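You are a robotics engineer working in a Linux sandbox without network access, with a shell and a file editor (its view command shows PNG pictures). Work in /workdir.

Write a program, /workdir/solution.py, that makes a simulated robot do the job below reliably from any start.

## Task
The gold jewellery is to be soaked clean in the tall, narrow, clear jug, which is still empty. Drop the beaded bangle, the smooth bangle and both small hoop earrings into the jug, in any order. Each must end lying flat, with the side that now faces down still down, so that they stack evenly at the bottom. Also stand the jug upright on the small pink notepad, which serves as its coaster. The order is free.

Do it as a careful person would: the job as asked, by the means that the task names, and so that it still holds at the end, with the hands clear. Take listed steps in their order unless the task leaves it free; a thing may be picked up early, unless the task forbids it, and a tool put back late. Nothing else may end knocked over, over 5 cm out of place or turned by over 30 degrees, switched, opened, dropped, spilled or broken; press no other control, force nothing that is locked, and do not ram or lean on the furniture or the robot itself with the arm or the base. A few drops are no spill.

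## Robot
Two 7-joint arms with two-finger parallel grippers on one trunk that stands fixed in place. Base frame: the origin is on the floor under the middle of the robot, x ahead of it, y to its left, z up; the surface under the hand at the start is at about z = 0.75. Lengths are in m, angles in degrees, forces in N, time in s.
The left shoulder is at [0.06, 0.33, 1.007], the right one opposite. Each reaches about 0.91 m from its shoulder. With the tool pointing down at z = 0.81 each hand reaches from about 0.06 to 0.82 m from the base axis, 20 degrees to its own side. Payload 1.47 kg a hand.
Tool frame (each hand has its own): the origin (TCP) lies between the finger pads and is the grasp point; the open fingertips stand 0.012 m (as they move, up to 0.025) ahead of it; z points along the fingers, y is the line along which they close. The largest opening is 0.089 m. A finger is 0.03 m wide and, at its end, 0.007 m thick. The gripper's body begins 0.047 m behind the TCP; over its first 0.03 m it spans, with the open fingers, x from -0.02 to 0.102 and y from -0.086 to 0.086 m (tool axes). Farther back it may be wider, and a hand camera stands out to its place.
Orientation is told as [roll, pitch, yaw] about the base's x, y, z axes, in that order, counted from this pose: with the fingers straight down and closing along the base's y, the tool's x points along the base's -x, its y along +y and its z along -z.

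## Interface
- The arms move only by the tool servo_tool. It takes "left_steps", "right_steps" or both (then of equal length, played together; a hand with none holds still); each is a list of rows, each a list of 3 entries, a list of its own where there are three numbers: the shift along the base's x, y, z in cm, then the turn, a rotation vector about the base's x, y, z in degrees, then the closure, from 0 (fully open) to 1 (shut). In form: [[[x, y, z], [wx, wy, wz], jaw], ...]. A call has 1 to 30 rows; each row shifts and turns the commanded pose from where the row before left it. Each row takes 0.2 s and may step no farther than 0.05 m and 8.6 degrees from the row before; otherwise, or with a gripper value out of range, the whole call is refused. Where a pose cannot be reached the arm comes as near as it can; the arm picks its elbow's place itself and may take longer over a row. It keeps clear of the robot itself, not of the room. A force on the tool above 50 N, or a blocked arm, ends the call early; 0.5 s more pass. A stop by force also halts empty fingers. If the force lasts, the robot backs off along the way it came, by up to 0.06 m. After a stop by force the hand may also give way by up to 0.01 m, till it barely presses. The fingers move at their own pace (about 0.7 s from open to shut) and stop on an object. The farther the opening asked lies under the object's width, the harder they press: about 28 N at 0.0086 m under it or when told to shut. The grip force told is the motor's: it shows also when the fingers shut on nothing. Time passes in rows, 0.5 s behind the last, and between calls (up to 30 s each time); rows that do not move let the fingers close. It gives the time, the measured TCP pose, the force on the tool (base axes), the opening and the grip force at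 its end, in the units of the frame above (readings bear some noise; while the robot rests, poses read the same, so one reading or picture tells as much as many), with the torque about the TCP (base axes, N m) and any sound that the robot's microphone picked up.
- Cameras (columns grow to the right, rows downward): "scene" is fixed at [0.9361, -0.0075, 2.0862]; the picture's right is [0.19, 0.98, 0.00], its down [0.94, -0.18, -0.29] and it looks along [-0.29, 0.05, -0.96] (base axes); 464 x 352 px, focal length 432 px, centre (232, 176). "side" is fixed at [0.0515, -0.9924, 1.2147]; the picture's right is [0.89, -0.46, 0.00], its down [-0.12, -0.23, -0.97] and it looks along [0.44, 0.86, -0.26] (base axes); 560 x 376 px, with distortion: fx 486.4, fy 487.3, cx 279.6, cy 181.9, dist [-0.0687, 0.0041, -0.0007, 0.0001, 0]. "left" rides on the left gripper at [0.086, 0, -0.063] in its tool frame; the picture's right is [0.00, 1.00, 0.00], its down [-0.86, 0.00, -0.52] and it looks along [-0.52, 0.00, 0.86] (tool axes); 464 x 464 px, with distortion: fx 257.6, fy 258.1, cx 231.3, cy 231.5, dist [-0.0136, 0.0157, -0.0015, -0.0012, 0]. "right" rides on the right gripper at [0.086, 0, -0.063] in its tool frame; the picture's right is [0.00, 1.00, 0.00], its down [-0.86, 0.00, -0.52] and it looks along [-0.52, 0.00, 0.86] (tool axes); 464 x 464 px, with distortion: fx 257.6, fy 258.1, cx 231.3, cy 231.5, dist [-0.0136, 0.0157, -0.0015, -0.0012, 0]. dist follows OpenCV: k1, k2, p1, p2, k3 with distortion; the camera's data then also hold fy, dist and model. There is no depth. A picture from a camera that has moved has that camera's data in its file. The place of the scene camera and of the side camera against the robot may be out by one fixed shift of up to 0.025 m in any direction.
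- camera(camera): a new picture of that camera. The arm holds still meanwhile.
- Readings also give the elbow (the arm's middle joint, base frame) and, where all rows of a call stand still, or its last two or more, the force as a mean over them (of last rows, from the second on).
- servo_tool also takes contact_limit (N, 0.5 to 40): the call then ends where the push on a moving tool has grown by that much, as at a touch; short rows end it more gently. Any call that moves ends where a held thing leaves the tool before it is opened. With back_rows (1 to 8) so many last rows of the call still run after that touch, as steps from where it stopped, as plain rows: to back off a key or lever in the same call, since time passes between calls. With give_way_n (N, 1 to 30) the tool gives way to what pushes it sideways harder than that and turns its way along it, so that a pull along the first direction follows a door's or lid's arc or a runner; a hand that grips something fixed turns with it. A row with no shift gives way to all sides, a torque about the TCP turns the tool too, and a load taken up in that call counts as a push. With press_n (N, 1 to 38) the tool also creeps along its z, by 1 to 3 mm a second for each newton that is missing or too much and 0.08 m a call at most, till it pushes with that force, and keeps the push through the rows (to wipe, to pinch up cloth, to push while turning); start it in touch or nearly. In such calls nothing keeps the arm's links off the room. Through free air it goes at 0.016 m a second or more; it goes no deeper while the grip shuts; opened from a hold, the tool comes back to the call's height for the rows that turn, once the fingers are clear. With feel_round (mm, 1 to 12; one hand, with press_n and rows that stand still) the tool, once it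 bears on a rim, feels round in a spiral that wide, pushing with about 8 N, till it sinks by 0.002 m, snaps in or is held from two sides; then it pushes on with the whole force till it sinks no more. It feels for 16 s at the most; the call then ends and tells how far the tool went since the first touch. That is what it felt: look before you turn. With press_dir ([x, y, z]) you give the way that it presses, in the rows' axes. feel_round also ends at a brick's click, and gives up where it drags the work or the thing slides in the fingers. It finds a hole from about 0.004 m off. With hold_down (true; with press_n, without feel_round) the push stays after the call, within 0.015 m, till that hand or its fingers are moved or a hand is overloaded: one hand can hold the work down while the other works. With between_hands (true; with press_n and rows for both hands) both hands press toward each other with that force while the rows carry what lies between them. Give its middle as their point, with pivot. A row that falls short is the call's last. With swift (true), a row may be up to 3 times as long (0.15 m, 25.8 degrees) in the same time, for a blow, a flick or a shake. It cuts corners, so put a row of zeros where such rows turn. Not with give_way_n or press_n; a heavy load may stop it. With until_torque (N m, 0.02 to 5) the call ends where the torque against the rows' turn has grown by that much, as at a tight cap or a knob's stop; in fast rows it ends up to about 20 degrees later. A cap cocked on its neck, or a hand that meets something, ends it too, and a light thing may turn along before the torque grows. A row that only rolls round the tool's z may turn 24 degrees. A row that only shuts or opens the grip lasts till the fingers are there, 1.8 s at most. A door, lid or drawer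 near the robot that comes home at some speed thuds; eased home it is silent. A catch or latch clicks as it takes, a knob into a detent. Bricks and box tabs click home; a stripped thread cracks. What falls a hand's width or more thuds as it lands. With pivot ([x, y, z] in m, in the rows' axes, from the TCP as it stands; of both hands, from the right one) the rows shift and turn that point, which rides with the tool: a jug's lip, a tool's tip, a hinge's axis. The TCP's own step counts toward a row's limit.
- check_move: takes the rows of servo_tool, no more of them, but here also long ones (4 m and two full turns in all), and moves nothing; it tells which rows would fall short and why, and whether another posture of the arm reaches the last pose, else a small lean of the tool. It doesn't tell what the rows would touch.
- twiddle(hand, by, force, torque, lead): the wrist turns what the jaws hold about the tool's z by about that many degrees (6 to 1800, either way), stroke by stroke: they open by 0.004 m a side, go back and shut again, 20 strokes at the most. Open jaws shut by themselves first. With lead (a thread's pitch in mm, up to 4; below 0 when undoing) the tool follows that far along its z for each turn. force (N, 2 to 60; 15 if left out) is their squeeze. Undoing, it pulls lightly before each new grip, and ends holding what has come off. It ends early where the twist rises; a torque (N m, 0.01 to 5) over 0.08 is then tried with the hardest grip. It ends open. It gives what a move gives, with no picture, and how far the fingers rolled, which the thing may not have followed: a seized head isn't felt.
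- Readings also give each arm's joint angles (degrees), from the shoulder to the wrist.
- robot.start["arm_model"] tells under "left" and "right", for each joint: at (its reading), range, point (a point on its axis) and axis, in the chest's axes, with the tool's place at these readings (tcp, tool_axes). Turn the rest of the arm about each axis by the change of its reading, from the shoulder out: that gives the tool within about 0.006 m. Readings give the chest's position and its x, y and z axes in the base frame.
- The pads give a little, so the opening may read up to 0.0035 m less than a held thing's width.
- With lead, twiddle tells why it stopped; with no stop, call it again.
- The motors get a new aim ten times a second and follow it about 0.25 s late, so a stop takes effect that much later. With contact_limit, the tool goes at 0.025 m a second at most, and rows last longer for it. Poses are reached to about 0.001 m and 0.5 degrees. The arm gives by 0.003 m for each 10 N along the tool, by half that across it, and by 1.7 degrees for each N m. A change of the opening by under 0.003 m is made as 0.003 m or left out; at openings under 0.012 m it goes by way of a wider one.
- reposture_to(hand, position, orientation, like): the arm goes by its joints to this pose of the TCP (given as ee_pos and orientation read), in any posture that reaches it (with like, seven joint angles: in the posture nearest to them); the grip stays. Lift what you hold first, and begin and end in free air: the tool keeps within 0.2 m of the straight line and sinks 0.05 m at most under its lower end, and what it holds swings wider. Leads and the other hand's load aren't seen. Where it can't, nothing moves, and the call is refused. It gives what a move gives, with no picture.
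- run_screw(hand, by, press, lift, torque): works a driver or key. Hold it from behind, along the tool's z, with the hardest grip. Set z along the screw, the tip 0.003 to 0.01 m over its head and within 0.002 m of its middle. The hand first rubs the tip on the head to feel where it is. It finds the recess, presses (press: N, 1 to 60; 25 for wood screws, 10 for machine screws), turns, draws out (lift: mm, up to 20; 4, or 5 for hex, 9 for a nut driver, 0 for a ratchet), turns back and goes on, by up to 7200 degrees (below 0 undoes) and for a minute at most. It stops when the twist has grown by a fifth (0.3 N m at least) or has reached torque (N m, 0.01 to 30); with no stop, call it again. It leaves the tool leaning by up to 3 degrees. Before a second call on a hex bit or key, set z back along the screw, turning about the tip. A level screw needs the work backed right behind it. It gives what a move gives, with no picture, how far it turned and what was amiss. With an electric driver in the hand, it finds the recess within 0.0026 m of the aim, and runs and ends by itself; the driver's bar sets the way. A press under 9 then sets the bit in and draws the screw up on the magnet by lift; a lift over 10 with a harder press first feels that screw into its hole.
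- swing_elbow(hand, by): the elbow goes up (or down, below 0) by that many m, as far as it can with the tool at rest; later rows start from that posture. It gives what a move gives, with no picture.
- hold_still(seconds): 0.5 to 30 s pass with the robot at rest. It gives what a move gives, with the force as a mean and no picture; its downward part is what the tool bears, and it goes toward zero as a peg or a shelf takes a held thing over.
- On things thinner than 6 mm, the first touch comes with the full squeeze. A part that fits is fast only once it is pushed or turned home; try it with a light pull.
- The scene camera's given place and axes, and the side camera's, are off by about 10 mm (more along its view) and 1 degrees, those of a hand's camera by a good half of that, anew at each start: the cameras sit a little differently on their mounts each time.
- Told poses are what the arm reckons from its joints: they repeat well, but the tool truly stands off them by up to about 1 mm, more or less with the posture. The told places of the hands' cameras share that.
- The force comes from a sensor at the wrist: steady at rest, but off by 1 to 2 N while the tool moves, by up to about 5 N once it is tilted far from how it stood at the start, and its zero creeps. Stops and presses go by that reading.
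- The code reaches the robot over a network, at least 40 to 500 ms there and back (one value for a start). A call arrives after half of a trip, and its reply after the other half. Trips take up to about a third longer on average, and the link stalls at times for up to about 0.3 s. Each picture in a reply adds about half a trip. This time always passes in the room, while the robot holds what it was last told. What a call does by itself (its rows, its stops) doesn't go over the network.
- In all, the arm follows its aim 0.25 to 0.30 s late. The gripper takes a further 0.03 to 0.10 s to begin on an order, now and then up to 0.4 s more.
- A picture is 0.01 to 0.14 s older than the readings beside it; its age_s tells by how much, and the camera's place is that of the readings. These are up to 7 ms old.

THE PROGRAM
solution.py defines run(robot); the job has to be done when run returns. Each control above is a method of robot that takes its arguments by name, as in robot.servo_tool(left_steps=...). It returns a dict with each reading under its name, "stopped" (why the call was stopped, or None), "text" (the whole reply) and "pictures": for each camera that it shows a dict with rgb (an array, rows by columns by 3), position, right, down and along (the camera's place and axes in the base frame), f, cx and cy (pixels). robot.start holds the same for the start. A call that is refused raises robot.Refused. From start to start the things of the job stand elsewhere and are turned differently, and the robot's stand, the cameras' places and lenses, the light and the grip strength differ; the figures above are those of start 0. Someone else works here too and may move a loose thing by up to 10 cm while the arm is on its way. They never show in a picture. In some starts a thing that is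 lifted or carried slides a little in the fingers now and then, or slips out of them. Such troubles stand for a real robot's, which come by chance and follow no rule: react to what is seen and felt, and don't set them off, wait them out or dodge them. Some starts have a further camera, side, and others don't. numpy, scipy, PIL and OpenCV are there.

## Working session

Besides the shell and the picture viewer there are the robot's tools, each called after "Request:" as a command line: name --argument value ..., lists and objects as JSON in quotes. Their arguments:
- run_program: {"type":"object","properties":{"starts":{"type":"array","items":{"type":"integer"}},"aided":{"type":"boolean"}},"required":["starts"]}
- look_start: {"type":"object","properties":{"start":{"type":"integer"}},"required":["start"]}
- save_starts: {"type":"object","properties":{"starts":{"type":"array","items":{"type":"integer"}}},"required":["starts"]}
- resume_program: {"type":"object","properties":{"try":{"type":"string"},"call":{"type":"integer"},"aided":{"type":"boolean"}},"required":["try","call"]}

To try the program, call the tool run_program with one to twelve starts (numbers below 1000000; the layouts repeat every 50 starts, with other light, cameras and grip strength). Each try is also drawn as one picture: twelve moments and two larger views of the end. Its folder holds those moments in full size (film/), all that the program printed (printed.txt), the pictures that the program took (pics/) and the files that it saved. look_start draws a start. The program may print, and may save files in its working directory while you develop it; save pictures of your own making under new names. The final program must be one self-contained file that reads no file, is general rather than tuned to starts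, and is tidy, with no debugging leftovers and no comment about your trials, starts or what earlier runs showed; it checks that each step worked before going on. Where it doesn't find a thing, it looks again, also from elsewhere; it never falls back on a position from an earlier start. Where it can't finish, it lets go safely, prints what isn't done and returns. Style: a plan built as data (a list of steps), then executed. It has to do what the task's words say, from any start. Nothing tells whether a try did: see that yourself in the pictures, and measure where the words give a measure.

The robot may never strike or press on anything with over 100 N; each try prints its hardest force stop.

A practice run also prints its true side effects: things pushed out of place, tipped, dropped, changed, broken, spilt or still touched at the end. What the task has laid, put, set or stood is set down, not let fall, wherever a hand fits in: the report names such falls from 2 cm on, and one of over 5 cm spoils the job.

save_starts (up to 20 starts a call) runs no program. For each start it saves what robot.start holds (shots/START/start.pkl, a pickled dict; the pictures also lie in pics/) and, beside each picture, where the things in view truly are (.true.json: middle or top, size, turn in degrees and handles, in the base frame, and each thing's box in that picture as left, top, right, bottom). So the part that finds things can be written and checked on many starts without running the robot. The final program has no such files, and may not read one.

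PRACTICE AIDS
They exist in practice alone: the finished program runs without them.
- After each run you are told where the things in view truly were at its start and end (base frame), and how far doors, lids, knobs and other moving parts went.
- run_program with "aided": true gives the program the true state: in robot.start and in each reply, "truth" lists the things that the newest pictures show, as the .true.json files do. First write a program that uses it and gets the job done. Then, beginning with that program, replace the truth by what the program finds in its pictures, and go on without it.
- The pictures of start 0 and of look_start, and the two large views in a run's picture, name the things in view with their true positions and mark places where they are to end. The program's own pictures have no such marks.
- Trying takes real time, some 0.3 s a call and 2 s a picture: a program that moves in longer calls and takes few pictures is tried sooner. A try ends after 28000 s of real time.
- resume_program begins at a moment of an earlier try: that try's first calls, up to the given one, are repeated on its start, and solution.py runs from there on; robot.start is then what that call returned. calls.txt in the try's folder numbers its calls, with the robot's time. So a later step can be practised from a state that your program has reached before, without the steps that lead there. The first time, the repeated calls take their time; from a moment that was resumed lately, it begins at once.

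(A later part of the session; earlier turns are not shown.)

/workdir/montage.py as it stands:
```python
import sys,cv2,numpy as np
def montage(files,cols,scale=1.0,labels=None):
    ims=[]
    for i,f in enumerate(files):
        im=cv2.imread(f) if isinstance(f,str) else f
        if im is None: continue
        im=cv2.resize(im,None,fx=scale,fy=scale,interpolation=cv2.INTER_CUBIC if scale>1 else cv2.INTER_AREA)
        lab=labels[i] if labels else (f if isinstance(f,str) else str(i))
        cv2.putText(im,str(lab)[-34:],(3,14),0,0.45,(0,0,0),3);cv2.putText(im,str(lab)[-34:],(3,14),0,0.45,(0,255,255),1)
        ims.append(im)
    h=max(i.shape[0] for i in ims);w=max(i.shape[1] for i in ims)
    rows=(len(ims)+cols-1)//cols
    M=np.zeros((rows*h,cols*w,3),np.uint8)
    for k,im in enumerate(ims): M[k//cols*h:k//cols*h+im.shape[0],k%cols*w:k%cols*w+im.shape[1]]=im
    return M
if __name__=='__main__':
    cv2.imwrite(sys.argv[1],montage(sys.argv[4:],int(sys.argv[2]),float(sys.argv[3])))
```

Request:
run_program --starts '[11,14,100,101,103,104,105,107,108,110,113,118]' --aided true

```text
start 11: the program ran to its end; ended at 325 s after 196 calls; force stops 0; side effects: none; picture: runs/043_start11/film.png
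truly, at the start (base frame, m): beaded bangle middle [0.558, 0.197, 0.755], turned 83.0 degrees; jug top [0.611, -0.17, 0.758], turned 177.0 degrees; plain bangle middle [0.564, 0.08, 0.753], turned 117.0 degrees; hoop earring middle [0.653, 0.204, 0.752], turned 139.0 degrees; hoop earring middle [0.389, -0.027, 0.752], turned -125.0 degrees; water jug middle [0.587, -0.169, 0.855], turned 177.0 degrees; spiral notepad middle [0.869, 0.088, 0.754], turned -20.0 degrees; trinket dish middle [0.643, 0.365, 0.759], turned 0.0 degrees; scented candle middle [0.768, 0.247, 0.806], turned -40.0 degrees; scented candle middle [0.812, 0.342, 0.806], turned 0.0 degrees; round tray middle [0.825, 0.288, 0.757], turned 0.0 degrees; scented candle middle [0.865, 0.268, 0.8], turned -75.0 degrees
truly, at the end (base frame, m): beaded bangle middle [0.868, 0.092, 0.777], turned 102.0 degrees; jug top [0.867, 0.091, 0.767], turned -127.0 degrees; plain bangle middle [0.868, 0.092, 0.785], turned 128.0 degrees; hoop earring middle [0.84, 0.078, 0.769], turned -145.0 degrees; hoop earring middle [0.886, 0.1, 0.769], turned 37.0 degrees; water jug middle [0.852, 0.071, 0.864], turned -127.0 degrees; spiral notepad middle [0.869, 0.088, 0.754], turned -20.0 degrees; notebook cover middle [0.49, -0.473, 0.757], turned to 0.0 degrees (shut 178.0, open 0.0); ribbon marker middle [0.355, -0.546, 0.733]; green pen middle [0.513, -0.564, 0.763], turned -1.0 degrees; open notebook middle [0.49, -0.625, 0.755], turned 0.0 degrees
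truly, parts that move: notebook cover turns from 178 (shut) to 0 (open) degrees: 0 at the start, 0 to 0 on the way, 0 at the end
152.4 drop the beaded bangle into the jug: the left arm fell short: stopped in row 1 (left hand): the held thing left the tool; the commanded pose is now the measured one
324.7 Done.
['stands True t 320.4 floor 0.759 jug-pad -3,2 tilt 0 h(-26,-12,11)t0 h(20,10,11)t0 p(2,2,27)t0 b(2,2,19)t0']

start 14: the program ran to its end; ended at 293 s after 179 calls; force stops 0; side effects: none; picture: runs/043_start14/film.png
truly, at the start (base frame, m): beaded bangle middle [0.544, 0.175, 0.755], turned 175.0 degrees; jug top [0.545, -0.033, 0.758], turned -1.0 degrees; plain bangle middle [0.409, 0.284, 0.753], turned -157.0 degrees; hoop earring middle [0.656, 0.087, 0.752], turned -52.0 degrees; hoop earring middle [0.348, -0.008, 0.752], turned 174.0 degrees; water jug middle [0.569, -0.033, 0.855], turned -1.0 degrees; spiral notepad middle [0.822, 0.021, 0.754], turned 145.0 degrees; trinket dish middle [0.593, 0.365, 0.759], turned 0.0 degrees; scented candle middle [0.718, 0.247, 0.806], turned -40.0 degrees
truly, at the end (base frame, m): beaded bangle middle [0.825, 0.021, 0.777], turned -178.0 degrees; jug top [0.823, 0.021, 0.767], turned -131.0 degrees; plain bangle middle [0.828, 0.021, 0.785], turned -159.0 degrees; hoop earring middle [0.809, -0.008, 0.769], turned -119.0 degrees; hoop earring middle [0.837, 0.05, 0.769], turned 75.0 degrees; water jug middle [0.807, 0.003, 0.864], turned -131.0 degrees; spiral notepad middle [0.822, 0.021, 0.754], turned 145.0 degrees; notebook cover middle [0.44, -0.473, 0.757], turned to 0.0 degrees (shut 178.0, open 0.0); green pen middle [0.463, -0.564, 0.763], turned -1.0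 degrees; ribbon marker middle [0.305, -0.546, 0.733]; open notebook middle [0.44, -0.625, 0.755], turned 0.0 degrees
truly, parts that move: notebook cover turns from 178 (shut) to 0 (open) degrees: 0 at the start, 0 to 0 on the way, 0 at the end
293.2 Done.
['stands True t 289.3 floor 0.759 jug-pad 1,0 tilt 0 h(-14,-29,11)t0 h(14,29,11)t0 p(5,-0,27)t0 b(2,-0,19)t0']

start 100: the program ran to its end; ended at 283 s after 178 calls; force stops 0; side effects: none; picture: runs/043_start100/film.png
truly, at the start (base frame, m): beaded bangle middle [0.637, 0.208, 0.755], turned -100.0 degrees; jug top [0.65, -0.118, 0.758], turned 5.0 degrees; plain bangle middle [0.425, 0.279, 0.753], turned -108.0 degrees; hoop earring middle [0.507, 0.309, 0.752], turned 4.0 degrees; hoop earring middle [0.416, 0.135, 0.752], turned -126.0 degrees; water jug middle [0.674, -0.116, 0.855], turned 5.0 degrees; spiral notepad middle [0.914, -0.126, 0.754], turned 98.0 degrees; trinket dish middle [0.643, 0.365, 0.759], turned 0.0 degrees; notebook cover middle [0.49, -0.473, 0.757], turned to 0.0 degrees (shut 178.0, open 0.0)
truly, at the end (base frame, m): beaded bangle middle [0.917, -0.127, 0.777], turned -110.0 degrees; jug top [0.916, -0.128, 0.767], turned -141.0 degrees; plain bangle middle [0.918, -0.128, 0.785], turned -125.0 degrees; hoop earring middle [0.948, -0.129, 0.769], turned 7.0 degrees; hoop earring middle [0.886, -0.127, 0.769], turned -170.0 degrees; water jug middle [0.898, -0.143, 0.864], turned -141.0 degrees; spiral notepad middle [0.914, -0.126, 0.754], turned 98.0 degrees; notebook cover middle [0.49, -0.473, 0.757], turned to 0.0 degrees (shut 178.0, open 0.0); ribbon marker middle [0.355, -0.546, 0.733]; green pen middle [0.513, -0.564,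 0.763], turned -1.0 degrees; open notebook middle [0.49, -0.625, 0.755], turned 0.0 degrees
truly, parts that move: notebook cover turns from 178 (shut) to 0 (open) degrees: 0 at the start, 0 to 0 on the way, 0 at the end
282.7 Done.
['stands True t 278.8 floor 0.759 jug-pad 3,-2 tilt 0 h(31,-1,11)t0 h(-31,1,11)t0 p(1,-0,27)t0 b(0,1,19)t0']

start 101: the program ran to its end; ended at 291 s after 170 calls; force stops 0; side effects: none; picture: runs/043_start101/film.png
truly, at the start (base frame, m): beaded bangle middle [0.472, 0.325, 0.755], turned 0.0 degrees; jug top [0.373, 0.094, 0.758], turned -45.0 degrees; plain bangle middle [0.29, 0.368, 0.753], turned -144.0 degrees; hoop earring middle [0.397, 0.224, 0.752], turned -83.0 degrees; hoop earring middle [0.236, 0.148, 0.752], turned 139.0 degrees; water jug middle [0.39, 0.077, 0.855], turned -45.0 degrees; spiral notepad middle [0.78, 0.109, 0.754], turned 30.0 degrees; trinket dish middle [0.493, 0.415, 0.759], turned 0.0 degrees; scented candle middle [0.618, 0.297, 0.806], turned -40.0 degrees; scented candle middle [0.662, 0.392, 0.806], turned 0.0 degrees; round tray middle [0.675, 0.338, 0.757], turned 0.0 degrees; scented candle middle [0.715, 0.318, 0.8], turned -75.0 degrees
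truly, at the end (base frame, m): beaded bangle middle [0.783, 0.117, 0.777], turned -77.0 degrees; jug top [0.782, 0.115, 0.767], turned -123.0 degrees; plain bangle middle [0.783, 0.118, 0.785], turned 133.0 degrees; hoop earring middle [0.757, 0.105, 0.769], turned -157.0 degrees; hoop earring middle [0.811, 0.127, 0.769], turned 24.0 degrees; water jug middle [0.769, 0.094, 0.864], turned -123.0 degrees; spiral notepad middle [0.78, 0.109, 0.754], turned 30.0 degrees; green pen middle [0.363, -0.514, 0.763], turned -1.0 degrees; notebook cover middle [0.34, -0.423, 0.757], turned to 0.0 degrees (shut 178.0, open 0.0); open notebook middle [0.34, -0.575, 0.755], turned 0.0 degrees; jewellery box lid middle [0.569, -0.6, 0.804], turned to -0.0 degrees (shut 0.0, open 105.0); ribbon marker middle [0.205, -0.496, 0.733]
truly, parts that move: notebook cover turns from 178 (shut) to 0 (open) degrees: 0 at the start, 0 to 0 on the way, 0 at the end; jewellery box lid turns from 0 (shut) to 105 (open) degrees: -0 at the start, -0 to -0 on the way, -0 at the end
38.9 bring the jug within reach: the fingers met something at the rim
290.8 Done.
['stands True t 286.3 floor 0.759 jug-pad 2,5 tilt 0 h(-25,-9,11)t0 h(29,13,11)t0 p(1,4,27)t0 b(1,3,19)t0']

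start 103: the program ran to its end; ended at 312 s after 190 calls; force stops 0; side effects: none; picture: runs/043_start103/film.png
truly, at the start (base frame, m): beaded bangle middle [0.643, 0.194, 0.755], turned -79.0 degrees; jug top [0.603, -0.183, 0.758], turned -61.0 degrees; plain bangle middle [0.455, 0.276, 0.753], turned -67.0 degrees; hoop earring middle [0.64, 0.279, 0.752], turned 3.0 degrees; hoop earring middle [0.651, 0.077, 0.752], turned -30.0 degrees; water jug middle [0.615, -0.204, 0.855], turned -61.0 degrees; spiral notepad middle [0.891, -0.147, 0.754], turned 12.0 degrees; trinket dish middle [0.693, 0.365, 0.759], turned 0.0 degrees
truly, at the end (base frame, m): beaded bangle middle [0.897, -0.146, 0.777], turned -93.0 degrees; jug top [0.896, -0.144, 0.767], turned -142.0 degrees; plain bangle middle [0.897, -0.147, 0.785], turned -83.0 degrees; hoop earring middle [0.874, -0.127, 0.769], turned 134.0 degrees; hoop earring middle [0.917, -0.164, 0.769], turned -35.0 degrees; water jug middle [0.877, -0.159, 0.864], turned -142.0 degrees; spiral notepad middle [0.891, -0.147, 0.754], turned 11.0 degrees; ribbon marker middle [0.405, -0.546, 0.733]; notebook cover middle [0.54, -0.473, 0.757], turned to 0.0 degrees (shut 178.0, open 0.0); green pen middle [0.563, -0.564, 0.763], turned -1.0 degrees
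truly, parts that move: notebook cover turns from 178 (shut) to 0 (open) degrees: 0 at the start, 0 to 0 on the way, 0 at the end
37.2 bring the jug within reach: the fingers met something at the rim
312.0 Done.
['stands True t 308.1 floor 0.759 jug-pad 5,3 tilt 0 h(-22,17,11)t0 h(21,-20,11)t0 p(1,-3,27)t0 b(1,-2,19)t0']

start 104: the program ran to its end; ended at 328 s after 190 calls; force stops 0; side effects: none; picture: runs/043_start104/film.png
truly, at the start (base frame, m): beaded bangle middle [0.602, 0.222, 0.755], turned -176.0 degrees; jug top [0.659, 0.047, 0.758], turned -175.0 degrees; plain bangle middle [0.479, 0.2, 0.753], turned 45.0 degrees; hoop earring middle [0.677, 0.25, 0.752], turned 0.0 degrees; hoop earring middle [0.374, 0.231, 0.752], turned -43.0 degrees; water jug middle [0.635, 0.045, 0.855], turned -175.0 degrees; spiral notepad middle [0.897, -0.124, 0.754], turned -101.0 degrees; trinket dish middle [0.643, 0.365, 0.759], turned 0.0 degrees
truly, at the end (base frame, m): beaded bangle middle [0.905, -0.126, 0.777], turned 180.0 degrees; jug top [0.904, -0.125, 0.767], turned -142.0 degrees; plain bangle middle [0.905, -0.126, 0.785], turned 35.0 degrees; hoop earring middle [0.936, -0.116, 0.769], turned 5.0 degrees; hoop earring middle [0.877, -0.132, 0.769], turned -169.0 degrees; water jug middle [0.885, -0.14, 0.864], turned -142.0 degrees; spiral notepad middle [0.897, -0.124, 0.754], turned -101.0 degrees; notebook cover middle [0.49, -0.473, 0.757], turned to 0.0 degrees (shut 178.0, open 0.0); ribbon marker middle [0.355, -0.546, 0.733]; green pen middle [0.513, -0.564, 0.763], turned -1.0 degrees; open notebook middle [0.49, -0.625, 0.755], turned 0.0 degrees
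truly, parts that move: notebook cover turns from 178 (shut) to 0 (open) degrees: 0 at the start, 0 to 0 on the way, 0 at the end
45.3 bring the jug within reach: the jug slipped in the fingers
328.4 Done.
['stands True t 323.4 floor 0.759 jug-pad 7,-1 tilt 0 h(32,9,11)t0 h(-27,-7,11)t0 p(1,-1,27)t0 b(1,-1,19)t0']

start 105: the program ran to its end; ended at 435 s after 214 calls; force stops 0; side effects: none; picture: runs/043_start105/film.png
truly, at the start (base frame, m): beaded bangle middle [0.542, 0.224, 0.755], turned 82.0 degrees; jug top [0.63, 0.036, 0.758], turned 37.0 degrees; plain bangle middle [0.425, 0.266, 0.753], turned -155.0 degrees; hoop earring middle [0.627, 0.25, 0.752], turned 0.0 degrees; hoop earring middle [0.401, 0.099, 0.752], turned -78.0 degrees; water jug middle [0.649, 0.051, 0.855], turned 37.0 degrees; spiral notepad middle [0.643, -0.155, 0.754], turned 139.0 degrees; trinket dish middle [0.593, 0.365, 0.759], turned 0.0 degrees; scented candle middle [0.718, 0.247, 0.806], turned -40.0 degrees; scented candle middle [0.762, 0.342, 0.806], turned 0.0 degrees; round tray middle [0.775, 0.288, 0.757], turned 0.0 degrees; notebook cover middle [0.44, -0.473, 0.757], turned to 0.0 degrees (shut 178.0, open 0.0); scented candle middle [0.815, 0.268, 0.8], turned -75.0 degrees
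truly, at the end (base frame, m): beaded bangle middle [0.649, -0.149, 0.777], turned 50.0 degrees; jug top [0.647, -0.157, 0.767], turned -138.0 degrees; plain bangle middle [0.647, -0.149, 0.785], turned 177.0 degrees; hoop earring middle [0.666, -0.171, 0.769], turned -30.0 degrees; hoop earring middle [0.624, -0.134, 0.769], turned 142.0 degrees; water jug middle [0.629, -0.173, 0.864], turned -138.0 degrees; spiral notepad middle [0.643, -0.155, 0.754], turned 139.0 degrees; notebook cover middle [0.44, -0.473, 0.757], turned to 0.0 degrees (shut 178.0, open 0.0); green pen middle [0.463, -0.564, 0.763], turned -1.0 degrees; ribbon marker middle [0.305, -0.546, 0.733]; open notebook middle [0.44, -0.625, 0.755], turned 0.0 degrees
truly, parts that move: notebook cover turns from 178 (shut) to 0 (open) degrees: 0 at the start, 0 to 0 on the way, 0 at the end
43.5 bring the jug within reach: the fingers met something at the rim
338.4 stand the jug on the notepad: the jug slipped in the fingers
434.7 Done.
['stands True t 429.9 floor 0.759 jug-pad 4,-2 tilt 0 h(19,-14,11)t0 h(-23,23,11)t0 p(0,8,27)t0 b(2,8,19)t0']

start 107: the program ran to its end; ended at 303 s after 177 calls; force stops 0; side effects: none; picture: runs/043_start107/film.png
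truly, at the start (base frame, m): beaded bangle middle [0.425, 0.234, 0.755], turned -132.0 degrees; jug top [0.262, -0.006, 0.758], turned 80.0 degrees; plain bangle middle [0.266, 0.338, 0.753], turned 27.0 degrees; hoop earring middle [0.466, 0.121, 0.752], turned -74.0 degrees; hoop earring middle [0.393, 0.133, 0.752], turned -167.0 degrees; water jug middle [0.266, 0.018, 0.855], turned 80.0 degrees; spiral notepad middle [0.78, -0.041, 0.754], turned -154.0 degrees; scented candle middle [0.618, 0.297, 0.806], turned -40.0 degrees; trinket dish middle [0.493, 0.415, 0.759], turned 0.0 degrees; scented candle middle [0.662, 0.392, 0.806], turned 0.0 degrees
truly, at the end (base frame, m): beaded bangle middle [0.785, -0.041, 0.777], turned -123.0 degrees; jug top [0.784, -0.042, 0.767], turned -134.0 degrees; plain bangle middle [0.784, -0.042, 0.785], turned -16.0 degrees; hoop earring middle [0.795, -0.075, 0.769], turned -75.0 degrees; hoop earring middle [0.775, -0.016, 0.769], turned 119.0 degrees; water jug middle [0.768, -0.059, 0.864], turned -134.0 degrees; spiral notepad middle [0.78, -0.041, 0.754], turned -154.0 degrees; green pen middle [0.363, -0.514, 0.763], turned -1.0 degrees; notebook cover middle [0.34, -0.423, 0.757], turned to 0.0 degrees (shut 178.0, open 0.0); open notebook middle [0.34, -0.575, 0.755], turned 0.0 degrees; jewellery box lid middle [0.569, -0.6, 0.804], turned to -0.0 degrees (shut 0.0, open 105.0); ribbon marker middle [0.205, -0.496, 0.733]
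truly, parts that move: notebook cover turns from 178 (shut) to 0 (open) degrees: 0 at the start, 0 to 0 on the way, 0 at the end; jewellery box lid turns from 0 (shut) to 105 (open) degrees: -0 at the start, -0 to -0 on the way, -0 at the end
302.9 Done.
['stands True t 298.5 floor 0.759 jug-pad 5,-1 tilt 0 h(10,-33,11)t0 h(-10,26,11)t0 p(-1,-0,27)t0 b(0,1,19)t0']

start 108: the program ran to its end; ended at 350 s after 193 calls; force stops 0; side effects: none; picture: runs/043_start108/film.png
truly, at the start (base frame, m): beaded bangle middle [0.634, 0.188, 0.755], turned 20.0 degrees; jug top [0.682, -0.118, 0.758], turned -5.0 degrees; plain bangle middle [0.519, 0.321, 0.753], turned 144.0 degrees; hoop earring middle [0.535, 0.204, 0.752], turned 177.0 degrees; hoop earring middle [0.461, 0.061, 0.752], turned -130.0 degrees; water jug middle [0.706, -0.12, 0.855], turned -5.0 degrees; spiral notepad middle [0.894, -0.143, 0.754], turned -98.0 degrees
truly, at the end (base frame, m): beaded bangle middle [0.897, -0.142, 0.777], turned -1.0 degrees; jug top [0.896, -0.142, 0.767], turned -142.0 degrees; plain bangle middle [0.898, -0.144, 0.785], turned 124.0 degrees; hoop earring middle [0.869, -0.139, 0.769], turned 169.0 degrees; hoop earring middle [0.92, -0.144, 0.769], turned 15.0 degrees; water jug middle [0.877, -0.157, 0.864], turned -142.0 degrees; spiral notepad middle [0.894, -0.143, 0.754], turned -98.0 degrees; ribbon marker middle [0.405, -0.546, 0.733]; notebook cover middle [0.54, -0.473, 0.757], turned to 0.0 degrees (shut 178.0, open 0.0); green pen middle [0.563, -0.564, 0.763], turned -1.0 degrees
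truly, parts that move: notebook cover turns from 178 (shut) to 0 (open) degrees: 0 at the start, 0 to 0 on the way, 0 at the end; jewellery box lid turns from 0 (shut) to 105 (open) degrees: -0 at the start, -0 to -0 on the way, -0 at the end
35.4 bring the jug within reach: the fingers met something at the rim
91.3 bring the jug within reach: the jug slipped in the fingers
349.7 Done.
['stands True t 345.0 floor 0.759 jug-pad 2,1 tilt 0 h(-27,3,11)t0 h(24,-2,11)t0 p(2,-2,27)t0 b(1,0,19)t0']

start 110: the program ran to its end; ended at 302 s after 162 calls; force stops 0; side effects: none; picture: runs/043_start110/film.png
truly, at the start (base frame, m): beaded bangle middle [0.622, 0.275, 0.755], turned 0.0 degrees; jug top [0.55, 0.05, 0.758], turned 0.0 degrees; plain bangle middle [0.463, 0.293, 0.753], turned 80.0 degrees; hoop earring middle [0.59, 0.16, 0.752], turned 169.0 degrees; hoop earring middle [0.476, 0.157, 0.752], turned 132.0 degrees; water jug middle [0.574, 0.05, 0.855], turned 0.0 degrees; spiral notepad middle [0.608, -0.122, 0.754], turned -141.0 degrees; trinket dish middle [0.643, 0.365, 0.759], turned 0.0 degrees; notebook cover middle [0.49, -0.473, 0.757], turned to 0.0 degrees (shut 178.0, open 0.0)
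truly, at the end (base frame, m): beaded bangle middle [0.608, -0.128, 0.777], turned -13.0 degrees; jug top [0.609, -0.12, 0.767], turned -134.0 degrees; plain bangle middle [0.608, -0.128, 0.785], turned 67.0 degrees; hoop earring middle [0.584, -0.108, 0.769], turned 152.0 degrees; hoop earring middle [0.634, -0.133, 0.769], turned -32.0 degrees; water jug middle [0.593, -0.137, 0.864], turned -134.0 degrees; spiral notepad middle [0.608, -0.122, 0.754], turned -141.0 degrees; notebook cover middle [0.49, -0.473, 0.757], turned to 0.0 degrees (shut 178.0, open 0.0); ribbon marker middle [0.355, -0.546, 0.733]; green pen middle [0.513, -0.564, 0.763], turned -1.0 degrees; open notebook middle [0.49, -0.625, 0.755], turned 0.0 degrees
truly, parts that move: notebook cover turns from 178 (shut) to 0 (open) degrees: 0 at the start, 0 to 0 on the way, 0 at the end
301.6 Done.
['stands True t 296.5 floor 0.759 jug-pad 2,2 tilt 0 h(-26,12,11)t0 h(24,-13,11)t0 p(-2,-8,27)t0 b(-2,-8,19)t0']

start 113: the program ran to its end; ended at 311 s after 171 calls; force stops 0; side effects: none; picture: runs/043_start113/film.png
truly, at the start (base frame, m): beaded bangle middle [0.584, 0.296, 0.755], turned -84.0 degrees; plain bangle middle [0.42, 0.303, 0.753], turned -101.0 degrees; hoop earring middle [0.586, 0.211, 0.752], turned 27.0 degrees; hoop earring middle [0.45, 0.178, 0.752], turned -95.0 degrees; water jug middle [0.63, -0.021, 0.855], turned -86.0 degrees; spiral notepad middle [0.85, 0.017, 0.754], turned 6.0 degrees; trinket dish middle [0.643, 0.415, 0.759], turned 0.0 degrees; scented candle middle [0.768, 0.297, 0.806], turned -40.0 degrees; scented candle middle [0.812, 0.392, 0.806], turned 0.0 degrees; notebook cover middle [0.49, -0.423, 0.757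], turned to 0.0 degrees (shut 178.0, open 0.0)
truly, at the end (base frame, m): beaded bangle middle [0.854, 0.016, 0.777], turned -77.0 degrees; jug top [0.853, 0.017, 0.767], turned -132.0 degrees; plain bangle middle [0.854, 0.016, 0.785], turned -108.0 degrees; hoop earring middle [0.882, 0.026, 0.769], turned 20.0 degrees; hoop earring middle [0.828, 0.008, 0.769], turned -164.0 degrees; water jug middle [0.837, -0.001, 0.864], turned -132.0 degrees; spiral notepad middle [0.85, 0.017, 0.754], turned 6.0 degrees; ribbon marker middle [0.355, -0.496, 0.733]; green pen middle [0.513, -0.514, 0.763], turned -1.0 degrees; notebook cover middle [0.49, -0.423, 0.757], turned to 0.0 degrees (shut 178.0, open 0.0); open notebook middle [0.49, -0.575, 0.755], turned 0.0 degrees
truly, parts that move: notebook cover turns from 178 (shut) to 0 (open) degrees: 0 at the start, 0 to 0 on the way, 0 at the end
311.3 Done.
['stands True t 306.8 floor 0.759 jug-pad 3,-0 tilt 0 h(29,9,11)t0 h(-25,-9,11)t0 p(1,-1,27)t0 b(1,-1,19)t0']

start 118: the program ran to its end; ended at 568 s after 275 calls; force stops 0; side effects: none; picture: runs/043_start118/film.png
truly, at the start (base frame, m): beaded bangle middle [0.672, 0.275, 0.755], turned 0.0 degrees; jug top [0.696, -0.168, 0.758], turned -93.0 degrees; plain bangle middle [0.453, 0.191, 0.753], turned -128.0 degrees; hoop earring middle [0.727, 0.25, 0.752], turned 0.0 degrees; hoop earring middle [0.572, 0.154, 0.752], turned 158.0 degrees; water jug middle [0.695, -0.192, 0.855], turned -93.0 degrees; spiral notepad middle [0.839, -0.008, 0.754], turned -166.0 degrees; notebook cover middle [0.54, -0.473, 0.757], turned to 0.0 degrees (shut 178.0, open 0.0)
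truly, at the end (base frame, m): beaded bangle middle [0.847, -0.008, 0.775], turned -10.0 degrees; jug top [0.845, -0.006, 0.767], turned -133.0 degrees; plain bangle middle [0.848, -0.009, 0.783], turned -136.0 degrees; hoop earring middle [0.727, 0.25, 0.752], turned 0.0 degrees; hoop earring middle [0.814, 0.008, 0.769], turned 152.0 degrees; water jug middle [0.828, -0.024, 0.864], turned -133.0 degrees; spiral notepad middle [0.839, -0.008, 0.754], turned -166.0 degrees; ribbon marker middle [0.405, -0.546, 0.733]; notebook cover middle [0.54, -0.473, 0.757], turned to 0.0 degrees (shut 178.0, open 0.0); green pen middle [0.563, -0.564, 0.763], turned -1.0 degrees
truly, parts that move: notebook cover turns from 178 (shut) to 0 (open) degrees: 0 at the start, 0 to 0 on the way, 0 at the end
81.5 drop the first hoop earring into the jug: the hand met something above the hoop earring
156.9 drop the second hoop earring into the jug: the hoop earring is no longer where it was
201.4 drop the second hoop earring into the jug: the hoop earring is no longer where it was
245.4 drop the second hoop earring into the jug: the hoop earring is no longer where it was
291.3 drop the second hoop earring into the jug: the hoop earring is no longer where it was
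336.2 drop the second hoop earring into the jug: the hoop earring is no longer where it was
365.3 drop the beaded bangle into the jug: the hand met something above the beaded bangle
567.8 Not done: drop the second hoop earring into the jug.
['stands True t 561.4 floor 0.759 jug-pad 5,2 tilt 0 h(-30,14,11)t0 p(4,-3,25)t4 b(3,-2,17)t4']
```

```bash
cd /workdir && cut -c1-190 runs/043_start118/trace.txt | head -80; for s in 101 103 104 105 108; do echo == $s; head -14 runs/043_start$s/trace.txt | cut -c1-170; done
```

```text
survey t 21.1 views 3 ['b3(1,2)', 's3(1,1)', 'h3(3,3)', 'h3(0,1)'] jug [ 0.693 -0.171] -93 pad [ 0.837 -0.015]
  jug right [ 0.697 -0.167] err 1,1 0 q0.99 gold 0
  unloaded -0.3
  load t 41.9 8.3 w 6.0 tq [ 0.36  0.13 -0.  ] true tilt 4 [0.689, -0.19, 0.877]
  down True 0.9552
rim right t 56.1 [ 0.65 -0.16  0.98] [ 0.5  -0.04  0.98] 3
  jug right [ 0.534 -0.058] err 1,1 0 q1.00 gold 0
  jug left [ 0.533 -0.059] err 0,0 0 q1.00 gold 0
pick hoop earring [0.729 0.251] left side 160 lean 0 cost 0.542 t 64.3
  sight ba 2,1 seen 2,1 -3 tilt 0 ho q0.86 post 0.008
  sight ba 2,1 seen 2,1 -7 tilt 0 ho q0.93 post 0.011
  touch -2,-0,147 /10 F [ 0.  -0.3  0.3] tq [0.02 0.06 0.01]
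!! 81.5 drop the first hoop earring into the jug: the hand met something above the hoop earring
  jug left [ 0.533 -0.059] err 0,0 0 q1.00 gold 0
dropped False t 87.6  seen  beads 0.000
survey t 103.9 views 3 ['b2(1,1)', 's3(1,1)', 'h3(2,1)', 'h3(0,1)'] jug [ 0.534 -0.058] -131 pad [ 0.843 -0.01 ]
  jug left [ 0.534 -0.058] err 1,1 0 q1.00 gold 0
pick hoop earring [0.572 0.155] left side -20 lean 0 cost 0.000 t 110.3
  sight ba -0,1 seen -0,1 -2 tilt 0 ho q0.85 post 0.030
  sight ba -0,1 seen -0,1 -1 tilt 0 ho q0.88 post 0.011
  touch 3,0,7 /10 F [ 0.3 -0.1  0. ] tq [0.02 0.03 0.  ]
   stop 131.2 left stopped in row 1 (left hand): the held thing left the tool; the comman [0.5725 0.155  0.775 ]
  grip 35.1/28.2 35.1/3.8 z 0.775 Fz 2.1
  held t 132.2 F 3.8 off -1,-1,-0 err -0,2,-0 true tilt 0 from jug 38,214,-193
  held t 136.8 F 4.0 off 0,-0,0 err -0,0,0 true tilt 0 from jug -19,10,37
  held t 139.3 F 3.7 off -1,-1,-0 err -0,1,-0 true tilt 0 from jug -20,8,5
  jug left [ 0.534 -0.058] err 1,0 0 q1.00 gold 337
dropped True t 144.0 h(-30,14,2)t0 seen -30,14 beads 0.006
pick hoop earring [0.729 0.251] left side -30 lean 0 cost 0.574 t 144.0
  sight ba 2,2 seen 1,2 -2 tilt 0 ho q0.92 post 0.028
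!! 156.9 drop the second hoop earring into the jug: the hoop earring is no longer where it was
  jug left [ 0.534 -0.059] err 1,0 0 q1.00 gold 342
dropped False t 163.2 h(-30,14,2)t0 seen -30,14 beads 0.006
survey t 179.9 views 3 ['b2(1,1)', 's3(1,1)', 'h3(2,2)', 'h1(-0,-5)'] jug [ 0.534 -0.058] -131 pad [ 0.842 -0.008]
  jug left [ 0.534 -0.058] err 1,1 0 q1.00 gold 365
pick hoop earring [0.729 0.252] left side -30 lean 0 cost 0.576 t 187.1
  sight ba 2,2 seen 2,2 -3 tilt 0 ho q0.94 post 0.019
!! 201.4 drop the second hoop earring into the jug: the hoop earring is no longer where it was
  jug left [ 0.534 -0.058] err 1,1 0 q1.00 gold 318
dropped False t 206.3 h(-30,14,2)t0 seen -30,14 beads 0.006
survey t 223.4 views 3 ['b2(1,1)', 's3(1,1)', 'h3(2,2)', 'h1(-0,-5)'] jug [ 0.534 -0.058] -131 pad [ 0.842 -0.01 ]
  jug left [ 0.534 -0.058] err 1,0 0 q1.00 gold 345
pick hoop earring [0.729 0.252] left side -30 lean 0 cost 0.575 t 230.6
  sight ba 2,2 seen 2,2 -1 tilt 0 ho q0.94 post 0.010
!! 245.4 drop the second hoop earring into the jug: the hoop earring is no longer where it was
  jug left [ 0.534 -0.058] err 1,0 0 q1.00 gold 365
dropped False t 250.4 h(-30,14,2)t0 seen -30,14 beads 0.006
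survey t 268.6 views 3 ['b2(0,1)', 's3(1,1)', 'h3(2,2)', 'h1(-1,-5)'] jug [ 0.534 -0.059] -131 pad [ 0.842 -0.008]
  jug left [ 0.534 -0.059] err 1,0 0 q1.00 gold 338
pick hoop earring [0.729 0.252] left side -30 lean 0 cost 0.571 t 276.4
  sight ba 2,2 seen 2,2 -4 tilt 0 ho q0.93 post 0.021
!! 291.3 drop the second hoop earring into the jug: the hoop earring is no longer where it was
  jug left [ 0.534 -0.059] err 1,0 0 q1.00 gold 362
dropped False t 296.0 h(-30,14,2)t0 seen -30,14 beads 0.006
survey t 313.9 views 3 ['b2(1,2)', 's3(1,1)', 'h3(2,2)', 'h1(-0,-5)'] jug [ 0.534 -0.058] -131 pad [ 0.842 -0.008]
  jug left [ 0.534 -0.058] err 1,1 0 q1.00 gold 335
pick hoop earring [0.729 0.252] left side -30 lean 0 cost 0.577 t 321.2
  sight ba 2,2 seen 2,2 -4 tilt 0 ho q0.94 post 0.020
!! 336.2 drop the second hoop earring into the jug: the hoop earring is no longer where it was
  jug left [ 0.534 -0.058] err 1,0 0 q1.00 gold 348
dropped False t 341.0 h(-30,14,2)t0 seen -30,14 beads 0.006
pick beaded bangle [0.673 0.277] left side -160 lean 0 cost 0.457 t 341.0
  sight ba 1,1 seen 1,1  tilt 0 be q0.96 
  sight ba 1,1 seen 0,1  tilt 0 be q0.94 
  touch 1,-3,97 /10 F [ 0.8 -0.7  2. ] tq [ 0.18  0.09 -0.01]
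!! 365.3 drop the beaded bangle into the jug: the hand met something above the beaded bangle
  jug left [ 0.534 -0.058] err 1,0 0 q1.00 gold 355
dropped False t 371.5 h(-30,14,2)t0 seen  beads 0.006
survey t 390.2 views 3 ['b3(1,1)', 's3(1,1)', 'h3(2,2)', 'h1(-0,-5)'] jug [ 0.534 -0.058] -131 pad [ 0.842 -0.008]
  jug left [ 0.534 -0.059] err 1,0 0 q1.00 gold 329
pick beaded bangle [0.673 0.276] left side -70 lean 0 cost 0.477 t 399.7
  sight ba 1,1 seen 1,1  tilt 0 be q0.99 
  sight ba 1,1 seen 1,1  tilt 0 be q0.94 
  touch 6,-4,6 /10 F [ 0.5 -0.3  0.7] tq [0.05 0.06 0.01]
  grip 72.3/27.6 72.3/2.6 z 0.7687 Fz 4.0
  held t 431.5 F 2.2 off 0,-1,0 err 0,1,0 true tilt 0 from jug 140,334,-193
  held t 436.8 F 1.7 off -0,-0,-0 err 0,1,-0 true tilt 0 from jug 2,-0,41
  held t 439.4 F 1.8 off -1,-1,-0 err -0,2,-0 true tilt 0 from jug -1,-1,7
  held t 440.9 F 1.7 off -0,-1,-0 err 0,1,-0 true tilt 0 from jug 0,-2,8
  jug left [ 0.534 -0.059] err 1,0 0 q1.00 gold 2351
== 101
survey t 22.0 views 3 ['b3(-1,0)', 'h3(-2,-1)', 'h0(533,-11)', 'h2(-2,1)', 's1(6,2)'] jug [0.371 0.094] -45 pad [0.793 0.11 ]
  jug right [0.372 0.094] err -1,-0 0 q1.00 gold 0
!! 38.9 bring the jug within reach: the fingers met something at the rim
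survey t 57.0 views 3 ['b3(-1,-0)', 'h3(-1,-1)', 'h3(-2,1)', 's2(-1,-1)'] jug [0.423 0.067] -46 pad [0.778 0.112]
  jug left [0.422 0.067] err -2,-0 0 q0.99 gold 0
pick hoop earring [0.396 0.223] left side 80 lean 0 cost 0.007 t 62.7
  sight ba -1,-1 seen -1,-1 -3 tilt 0 ho q0.88 post 0.041
  sight ba -1,-1 seen -0,-2 -5 tilt 0 ho q0.90 post 0.124
  touch -1,-1,3 /10 F [-0.1  0.2  0.5] tq [-0.02  0.01  0.  ]
  grip 36.1/21.2 36.1/1.8 z 0.7746 Fz 1.2
  held t 85.9 F 2.2 off 0,-1,-0 err -1,-2,0 true tilt 0 from jug -28,157,-193
  held t 90.8 F 1.5 off 0,-1,-0 err -1,-2,0 true tilt 0 from jug -0,-19,37
  held t 93.5 F 1.9 off -0,-1,0 err -1,-1,0 true tilt 0 from jug -0,-23,4
  jug left [0.423 0.068] err -1,-0 0 q0.99 gold 490
== 103
survey t 20.9 views 3 ['b3(2,0)', 's3(0,1)', 'h3(2,0)', 'h3(2,-1)'] jug [ 0.601 -0.184] -61 pad [ 0.885 -0.14 ]
  jug right [ 0.605 -0.183] err 1,-0 0 q1.00 gold 0
!! 37.2 bring the jug within reach: the fingers met something at the rim
survey t 53.2 views 3 ['b3(1,0)', 's3(-0,0)', 'h3(2,0)', 'h3(2,-0)'] jug [ 0.638 -0.225] -60 pad [ 0.892 -0.143]
  jug right [ 0.638 -0.225] err 2,-0 1 q0.96 gold 0
  unloaded -0.0
  load t 75.1 8.4 w 6.0 tq [-0.29  0.11  0.  ] true tilt 4 [0.657, -0.24, 0.881]
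  down True 0.953
rim right t 88.1 [ 0.68 -0.2   0.98] [ 0.56 -0.12  0.98] 5
  jug right [ 0.53  -0.096] err 2,1 0 q1.00 gold 0
  jug left [ 0.53  -0.096] err 2,0 0 q1.00 gold 0
pick hoop earring [0.653 0.077] left side -20 lean 0 cost 0.000 t 97.0
  sight ba 2,-0 seen 2,0 -3 tilt 0 ho q0.86 post 0.025
  sight ba 2,-0 seen 1,1 -4 tilt 0 ho q0.92 post 0.080
== 104
survey t 19.7 views 3 ['b3(1,-1)', 's3(0,-1)', 'h3(3,-1)', 'h3(1,-2)'] jug [0.66  0.046] -175 pad [ 0.898 -0.12 ]
  jug right [0.66  0.047] err 1,-1 0 q0.94 gold 0
  unloaded -0.2
  load t 41.3 -0.2 w 6.4 tq [-0.33 -0.   -0.11] true tilt 3 [0.642, 0.037, 0.858]
  down True 0.9744
!! 45.3 bring the jug within reach: the jug slipped in the fingers
survey t 63.7 views 3 ['b3(1,-1)', 's3(0,-1)', 'h3(3,-1)', 'h2(1,-3)'] jug [0.669 0.031] 179 pad [ 0.903 -0.125]
  jug right [0.669 0.031] err 2,-1 -1 q0.93 gold 0
  unloaded -0.0
  load t 86.2 8.3 w 6.9 tq [-0.31  0.11 -0.06] true tilt 2 [0.649, 0.025, 0.88]
  down True 0.953
rim right t 95.3 [ 0.67 -0.02  0.98] [ 0.64 -0.04  0.98] 4
  jug right [ 0.61  -0.012] err 1,-0 0 q1.00 gold 0
  jug left [ 0.61  -0.013] err 0,-1 0 q1.00 gold 0
== 105
survey t 23.2 views 3 ['b3(-0,-1)', 's3(0,-1)', 'h3(1,-1)', 'h1(-1,-5)'] jug [0.63  0.036] 37 pad [ 0.645 -0.155]
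  jug right [0.629 0.036] err -0,-0 0 q0.99 gold 0
!! 43.5 bring the jug within reach: the fingers met something at the rim
survey t 64.3 views 3 ['b3(-0,-1)', 's3(0,-1)', 'h3(1,-1)', 'h1(1,-2)'] jug [ 0.708 -0.012] 36 pad [ 0.642 -0.153]
  jug right [ 0.708 -0.012] err -1,0 -1 q0.92 gold 0
  unloaded 0.1
  load t 90.1 8.3 w 6.6 tq [-0.25 -0.1  -0.11] true tilt 2 [0.734, -0.003, 0.883]
  down True 0.9519
rim right t 107.7 [ 0.74 -0.05  0.98] [0.55 0.02 0.98] 8
  jug right [0.593 0.01 ] err 3,-1 0 q1.00 gold 0
  jug left [0.592 0.01 ] err 1,-1 0 q1.00 gold 0
pick hoop earring [0.628 0.249] left side -140 lean 0 cost 0.464 t 124.2
  sight ba 1,-1 seen 1,-0 -4 tilt 0 ho q0.93 post -0.000
  sight ba 1,-1 seen 1,-0 -6 tilt 0 ho q0.88 post 0.040
== 108
survey t 19.9 views 3 ['b3(2,-0)', 's3(1,0)', 'h3(0,-2)', 'h3(0,-0)'] jug [ 0.684 -0.118] -6 pad [ 0.895 -0.142]
  jug right [ 0.682 -0.118] err 0,-0 0 q1.00 gold 0
!! 35.4 bring the jug within reach: the fingers met something at the rim
survey t 51.5 views 3 ['b3(1,-0)', 's3(1,-0)', 'h3(0,-2)', 'h3(1,-0)'] jug [ 0.704 -0.182] -11 pad [ 0.892 -0.143]
  jug right [ 0.704 -0.182] err 1,-1 0 q1.00 gold 0
  unloaded -0.2
  load t 73.9 8.6 w 5.9 tq [-0.29 -0.08  0.  ] true tilt 4 [0.729, -0.194, 0.88]
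  carry stop 86.5 [ 0.5089 -0.0891  0.9776] [-0.2  0.9 -8.2] [0.11 0.29 0.02] 0.0059 4 [0.535, -0.119, 0.875] stopped in row 26 (right hand): the force on the tool change
  down True 0.961
!! 91.3 bring the jug within reach: the jug slipped in the fingers
survey t 110.0 views 3 ['b3(1,-0)', 's3(1,-1)', 'h3(0,-0)', 'h3(1,-2)'] jug [ 0.544 -0.096] -123 pad [ 0.892 -0.142]
  jug left [ 0.544 -0.097] err 1,-1 0 q1.00 gold 0
pick hoop earring [0.535 0.204] left side -10 lean 0 cost 0.000 t 116.8
  sight ba 0,-0 seen 0,-0 -4 tilt 0 ho q0.83 post 0.015
```

```bash
cd /workdir && cat dev/lk.py dev/vis.py | head -70; python3 dev/lk.py 043_start118 64 160 "hoop earring" | cut -c1-200; ls runs/043_start118/pics | head -60 | tr '\n' ' '
```

```text
import sys,pickle,glob,numpy as np
np.set_printoptions(precision=3,suppress=True,linewidth=200)
def looks(run):
    L=pickle.load(open(f'runs/{run}/looks.pkl','rb')); fs=[f for f in sorted(glob.glob(f'runs/{run}/pics/*.png')) if '/000_' not in f]
    for l,f in zip(L,fs): l['file']=f
    return L
if __name__=='__main__':
    for l in looks(sys.argv[1]):
        if float(sys.argv[2])<=l['time']<=float(sys.argv[3]):
            print(l['time'],l.get('file','')[-13:],l['pos'],l['w'],*[f"{n[:5]}{np.array(t['centre'])} y{t['yaw']} t{t['tilt']}" for n in sys.argv[4:] for t in l['truth'].get(n,[])])
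import json,cv2,numpy as np
def load(f):
    p=json.load(open(f.replace('.png','.json')))
    p={k:(np.array(v) if isinstance(v,list) else v) for k,v in p.items()}
    p['rgb']=cv2.imread(f)[:,:,::-1].copy(); return p
def proj(p,X):
    d=X-p['position']; z=d@p['along']; x=d@p['right']/z; y=d@p['down']/z
    if 'dist' in p:
        k1,k2,p1,p2,k3=p['dist']; r2=x*x+y*y; k=1+k1*r2+k2*r2*r2+k3*r2**3
        x,y=x*k+2*p1*x*y+p2*(r2+2*x*x),y*k+p1*(r2+2*y*y)+2*p2*x*y
    return np.stack([p['cx']+p['f']*x,p['cy']+p.get('fy',p['f'])*y],-1)
def rect(p,o,ex,ey,xr,yr,res=.0005,grid=.01):
    xs=np.arange(xr[0],xr[1],res); ys=np.arange(yr[1],yr[0],-res)
    X=np.array(o)+xs[None,:,None]*np.array(ex)+ys[:,None,None]*np.array(ey)
    uv=proj(p,X).astype(np.float32)
    im=cv2.remap(p['rgb'][:,:,::-1].copy(),uv[...,0],uv[...,1],cv2.INTER_CUBIC)
    if grid:
        for gx in np.arange(np.ceil(xr[0]/grid),xr[1]/grid):
            for gy in np.arange(np.ceil(yr[0]/grid),yr[1]/grid):
                big=gx%5==0 and gy%5==0
                cv2.circle(im,(int(round((gx*grid-xr[0])/res)),int(round((yr[1]-gy*grid)/res))),2 if big else 1,(0,0,255) if big else (255,120,0),-1)
    return im
64.3 /040_left.png [ 0.492 -0.032  1.052] 0.0888 hoop [0.727 0.25  0.752] y0.0 t0 hoop [0.572 0.154 0.752] y158.0 t0
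71.3 /046_left.png [0.709 0.253 1.025] 0.0459 hoop [0.727 0.25  0.752] y0.0 t0 hoop [0.572 0.154 0.752] y158.0 t0
78.2 /050_left.png [0.73  0.251 0.797] 0.0459 hoop [0.727 0.25  0.752] y0.0 t0 hoop [0.572 0.154 0.752] y158.0 t0
87.6 /056_left.png [ 0.49  -0.032  1.052] 0.0459 hoop [0.727 0.25  0.752] y0.0 t0 hoop [0.572 0.154 0.752] y158.0 t0
90.7 /060_left.png [0.481 0.051 1.301] 0.0459 hoop [0.727 0.25  0.752] y0.0 t0 hoop [0.572 0.154 0.752] y158.0 t0
96.5 /063_left.png [0.518 0.089 1.121] 0.0465 hoop [0.727 0.25  0.752] y0.0 t0 hoop [0.572 0.154 0.752] y158.0 t0
103.9 /066_left.png [0.508 0.23  1.121] 0.0459 hoop [0.727 0.25  0.752] y0.0 t0 hoop [0.572 0.154 0.752] y158.0 t0
110.3 /069_left.png [ 0.491 -0.032  1.051] 0.0459 hoop [0.727 0.25  0.752] y0.0 t0 hoop [0.572 0.154 0.752] y158.0 t0
115.3 /073_left.png [0.572 0.155 1.025] 0.0459 hoop [0.727 0.25  0.752] y0.0 t0 hoop [0.572 0.154 0.752] y158.0 t0
121.8 /077_left.png [0.572 0.155 0.797] 0.0465 hoop [0.727 0.25  0.752] y0.0 t0 hoop [0.572 0.154 0.752] y158.0 t0
132.2 /086_left.png [0.572 0.155 0.789] 0.0351 hoop [0.727 0.25  0.752] y0.0 t0 hoop [0.571 0.155 0.767] y157.0 t0
136.8 /090_left.png [ 0.514 -0.049  1.02 ] 0.0351 hoop [0.727 0.25  0.752] y0.0 t0 hoop [ 0.514 -0.049  0.997] y157.0 t0
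139.3 /092_left.png [ 0.513 -0.051  0.988] 0.0351 hoop [0.727 0.25  0.752] y0.0 t0 hoop [ 0.513 -0.051  0.965] y157.0 t0
144.0 /097_left.png [ 0.492 -0.032  1.052] 0.0888 hoop [0.727 0.25  0.752] y0.0 t0 hoop [ 0.503 -0.045  0.76 ] y154.0 t0
150.2 /102_left.png [0.709 0.254 1.026] 0.0459 hoop [0.727 0.25  0.752] y0.0 t0 hoop [ 0.503 -0.045  0.76 ] y154.0 t0
156.9 /105_left.png [0.729 0.251 0.796] 0.0459 hoop [0.727 0.25  0.752] y0.0 t0 hoop [ 0.503 -0.045  0.76 ] y154.0 t0
000_left.json 000_left.png 000_right.json 000_right.png 000_scene.json 000_scene.png 000_side.json 000_side.png 005_left.json 005_left.png 008_left.json 008_left.png 011_left.json 011_left.png 015_right.json 015_right.png 035_right.json 035_right.png 040_left.json 040_left.png 046_left.json 046_left.png 050_left.json 050_left.png 056_left.json 056_left.png 060_left.json 060_left.png 063_left.json 063_left.png 066_left.json 066_left.png 069_left.json 069_left.png 073_left.json 073_left.png 077_left.json 077_left.png 086_left.json 086_left.png 090_left.json 090_left.png 092_left.json 092_left.png 097_left.json 097_left.png 102_left.json 102_left.png 105_left.json 105_left.png 109_left.json 109_left.png 112_left.json 112_left.png 115_left.json 115_left.png 117_left.json 117_left.png 120_left.json 120_left.png 
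```

```bash
cd /workdir && P=runs/043_start118/pics; python3 montage.py m.png 3 1.2 $P/005_left.png $P/046_left.png $P/050_left.png $P/102_left.png $P/105_left.png $P/115_left.png; for d in runs/*_start18 runs/*_start68; do [ -f $d/trace.txt ] && { echo == $d; grep -E "^pick|^!!|touch|^stands" $d/trace.txt | cut -c1-140; }; done | tail -50
```

```text
!! 564.0 drop the beaded bangle into the jug: the hand met something above the beaded bangle
pick beaded bangle [0.671 0.276] left side -170 lean 0 cost 0.304 t 598.8
!! 624.7 drop the beaded bangle into the jug: the hand met something above the beaded bangle
pick beaded bangle [0.671 0.275] left side -70 lean 0 cost 0.314 t 659.8
!! 753.9 CAP
== runs/037_start18
pick hoop earring [0.728 0.251] left side 150 lean 0 cost 0.542 t 59.8
!! 67.0 drop the first hoop earring into the jug: the jug has moved
pick hoop earring [0.728 0.25 ] left side 160 lean 0 cost 0.533 t 93.5
!! 100.7 drop the first hoop earring into the jug: the jug has moved
pick hoop earring [0.728 0.25 ] left side 160 lean 0 cost 0.534 t 127.0
!! 134.0 drop the first hoop earring into the jug: the jug has moved
pick hoop earring [0.728 0.25 ] left side 150 lean 0 cost 0.533 t 162.6
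!! 170.0 drop the first hoop earring into the jug: the jug has moved
pick hoop earring [0.728 0.25 ] left side 160 lean 0 cost 0.534 t 201.5
!! 209.9 drop the first hoop earring into the jug: the jug has moved
pick hoop earring [0.728 0.25 ] left side 160 lean 0 cost 0.535 t 217.3
!! 225.6 drop the second hoop earring into the jug: the jug has moved
pick hoop earring [0.728 0.25 ] left side 160 lean 0 cost 0.534 t 257.4
!! 265.4 drop the second hoop earring into the jug: the jug has moved
pick hoop earring [0.728 0.251] left side 150 lean 0 cost 0.536 t 297.3
!! 307.1 drop the second hoop earring into the jug: the jug has moved
pick hoop earring [0.728 0.25 ] left side 160 lean 0 cost 0.532 t 342.8
!! 353.0 drop the second hoop earring into the jug: the jug has moved
pick hoop earring [0.728 0.25 ] left side 160 lean 0 cost 0.538 t 390.4
!! 401.2 drop the second hoop earring into the jug: the jug has moved
pick smooth bangle [0.453 0.191] left side -20 lean 0 cost 0.000 t 412.1
  touch 0,-1,-1 /10 F [ 0.5 -0.4  0.4] tq [ 0.09  0.09 -0.03]
pick beaded bangle [0.672 0.275] left side -170 lean 0 cost 0.458 t 463.3
  touch 6,1,89 /10 F [ 0.6 -0.7  2.1] tq [ 0.18  0.09 -0.03]
!! 491.8 drop the beaded bangle into the jug: the hand met something above the beaded bangle
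!! 532.4 CAP
== runs/038_start18
!! 50.1 bring the jug within reach: the jug slipped in the fingers
pick hoop earring [0.727 0.251] left side 150 lean 0 cost 0.536 t 113.3
  touch -0,-1,141 /10 F [-0.2 -0.5  0.5] tq [0.06 0.02 0.  ]
!! 130.8 drop the first hoop earring into the jug: the hand met something above the hoop earring
pick hoop earring [0.571 0.154] left side -20 lean 0 cost 0.000 t 158.5
  touch 4,2,0 /10 F [ 0.1 -0.3  0.4] tq [ 0.06  0.01 -0.01]
pick hoop earring [0.728 0.251] left side -30 lean 0 cost 0.562 t 192.6
  touch 6,-3,166 /10 F [ 0.  -0.2  0.3] tq [ 0.01 -0.03 -0.01]
!! 209.2 drop the second hoop earring into the jug: the hand met something above the hoop earring
pick hoop earring [0.728 0.251] left side 20 lean 52 cost 0.611 t 235.7
  touch 3,-4,-1 /10 F [-0.1 -0.3  0.6] tq [0.06 0.04 0.05]
pick smooth bangle [0.453 0.191] left side -20 lean 0 cost 0.000 t 274.5
  touch 0,1,2 /10 F [ 0.6 -0.6  0.5] tq [ 0.11  0.08 -0.02]
pick beaded bangle [0.672 0.275] left side -150 lean 0 cost 0.456 t 316.7
  touch 2,3,-4 /10 F [ 0.3 -0.4  0.5] tq [ 0.08  0.05 -0.02]
stands True t 427.9 floor 0.759 jug-pad 4,-0 tilt 0 h(22,-10,11)t0 h(-22,10,11)t0 p(-0,-2,16)t0 b(1,-1,25)t0
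!! 432.8 Done.
```

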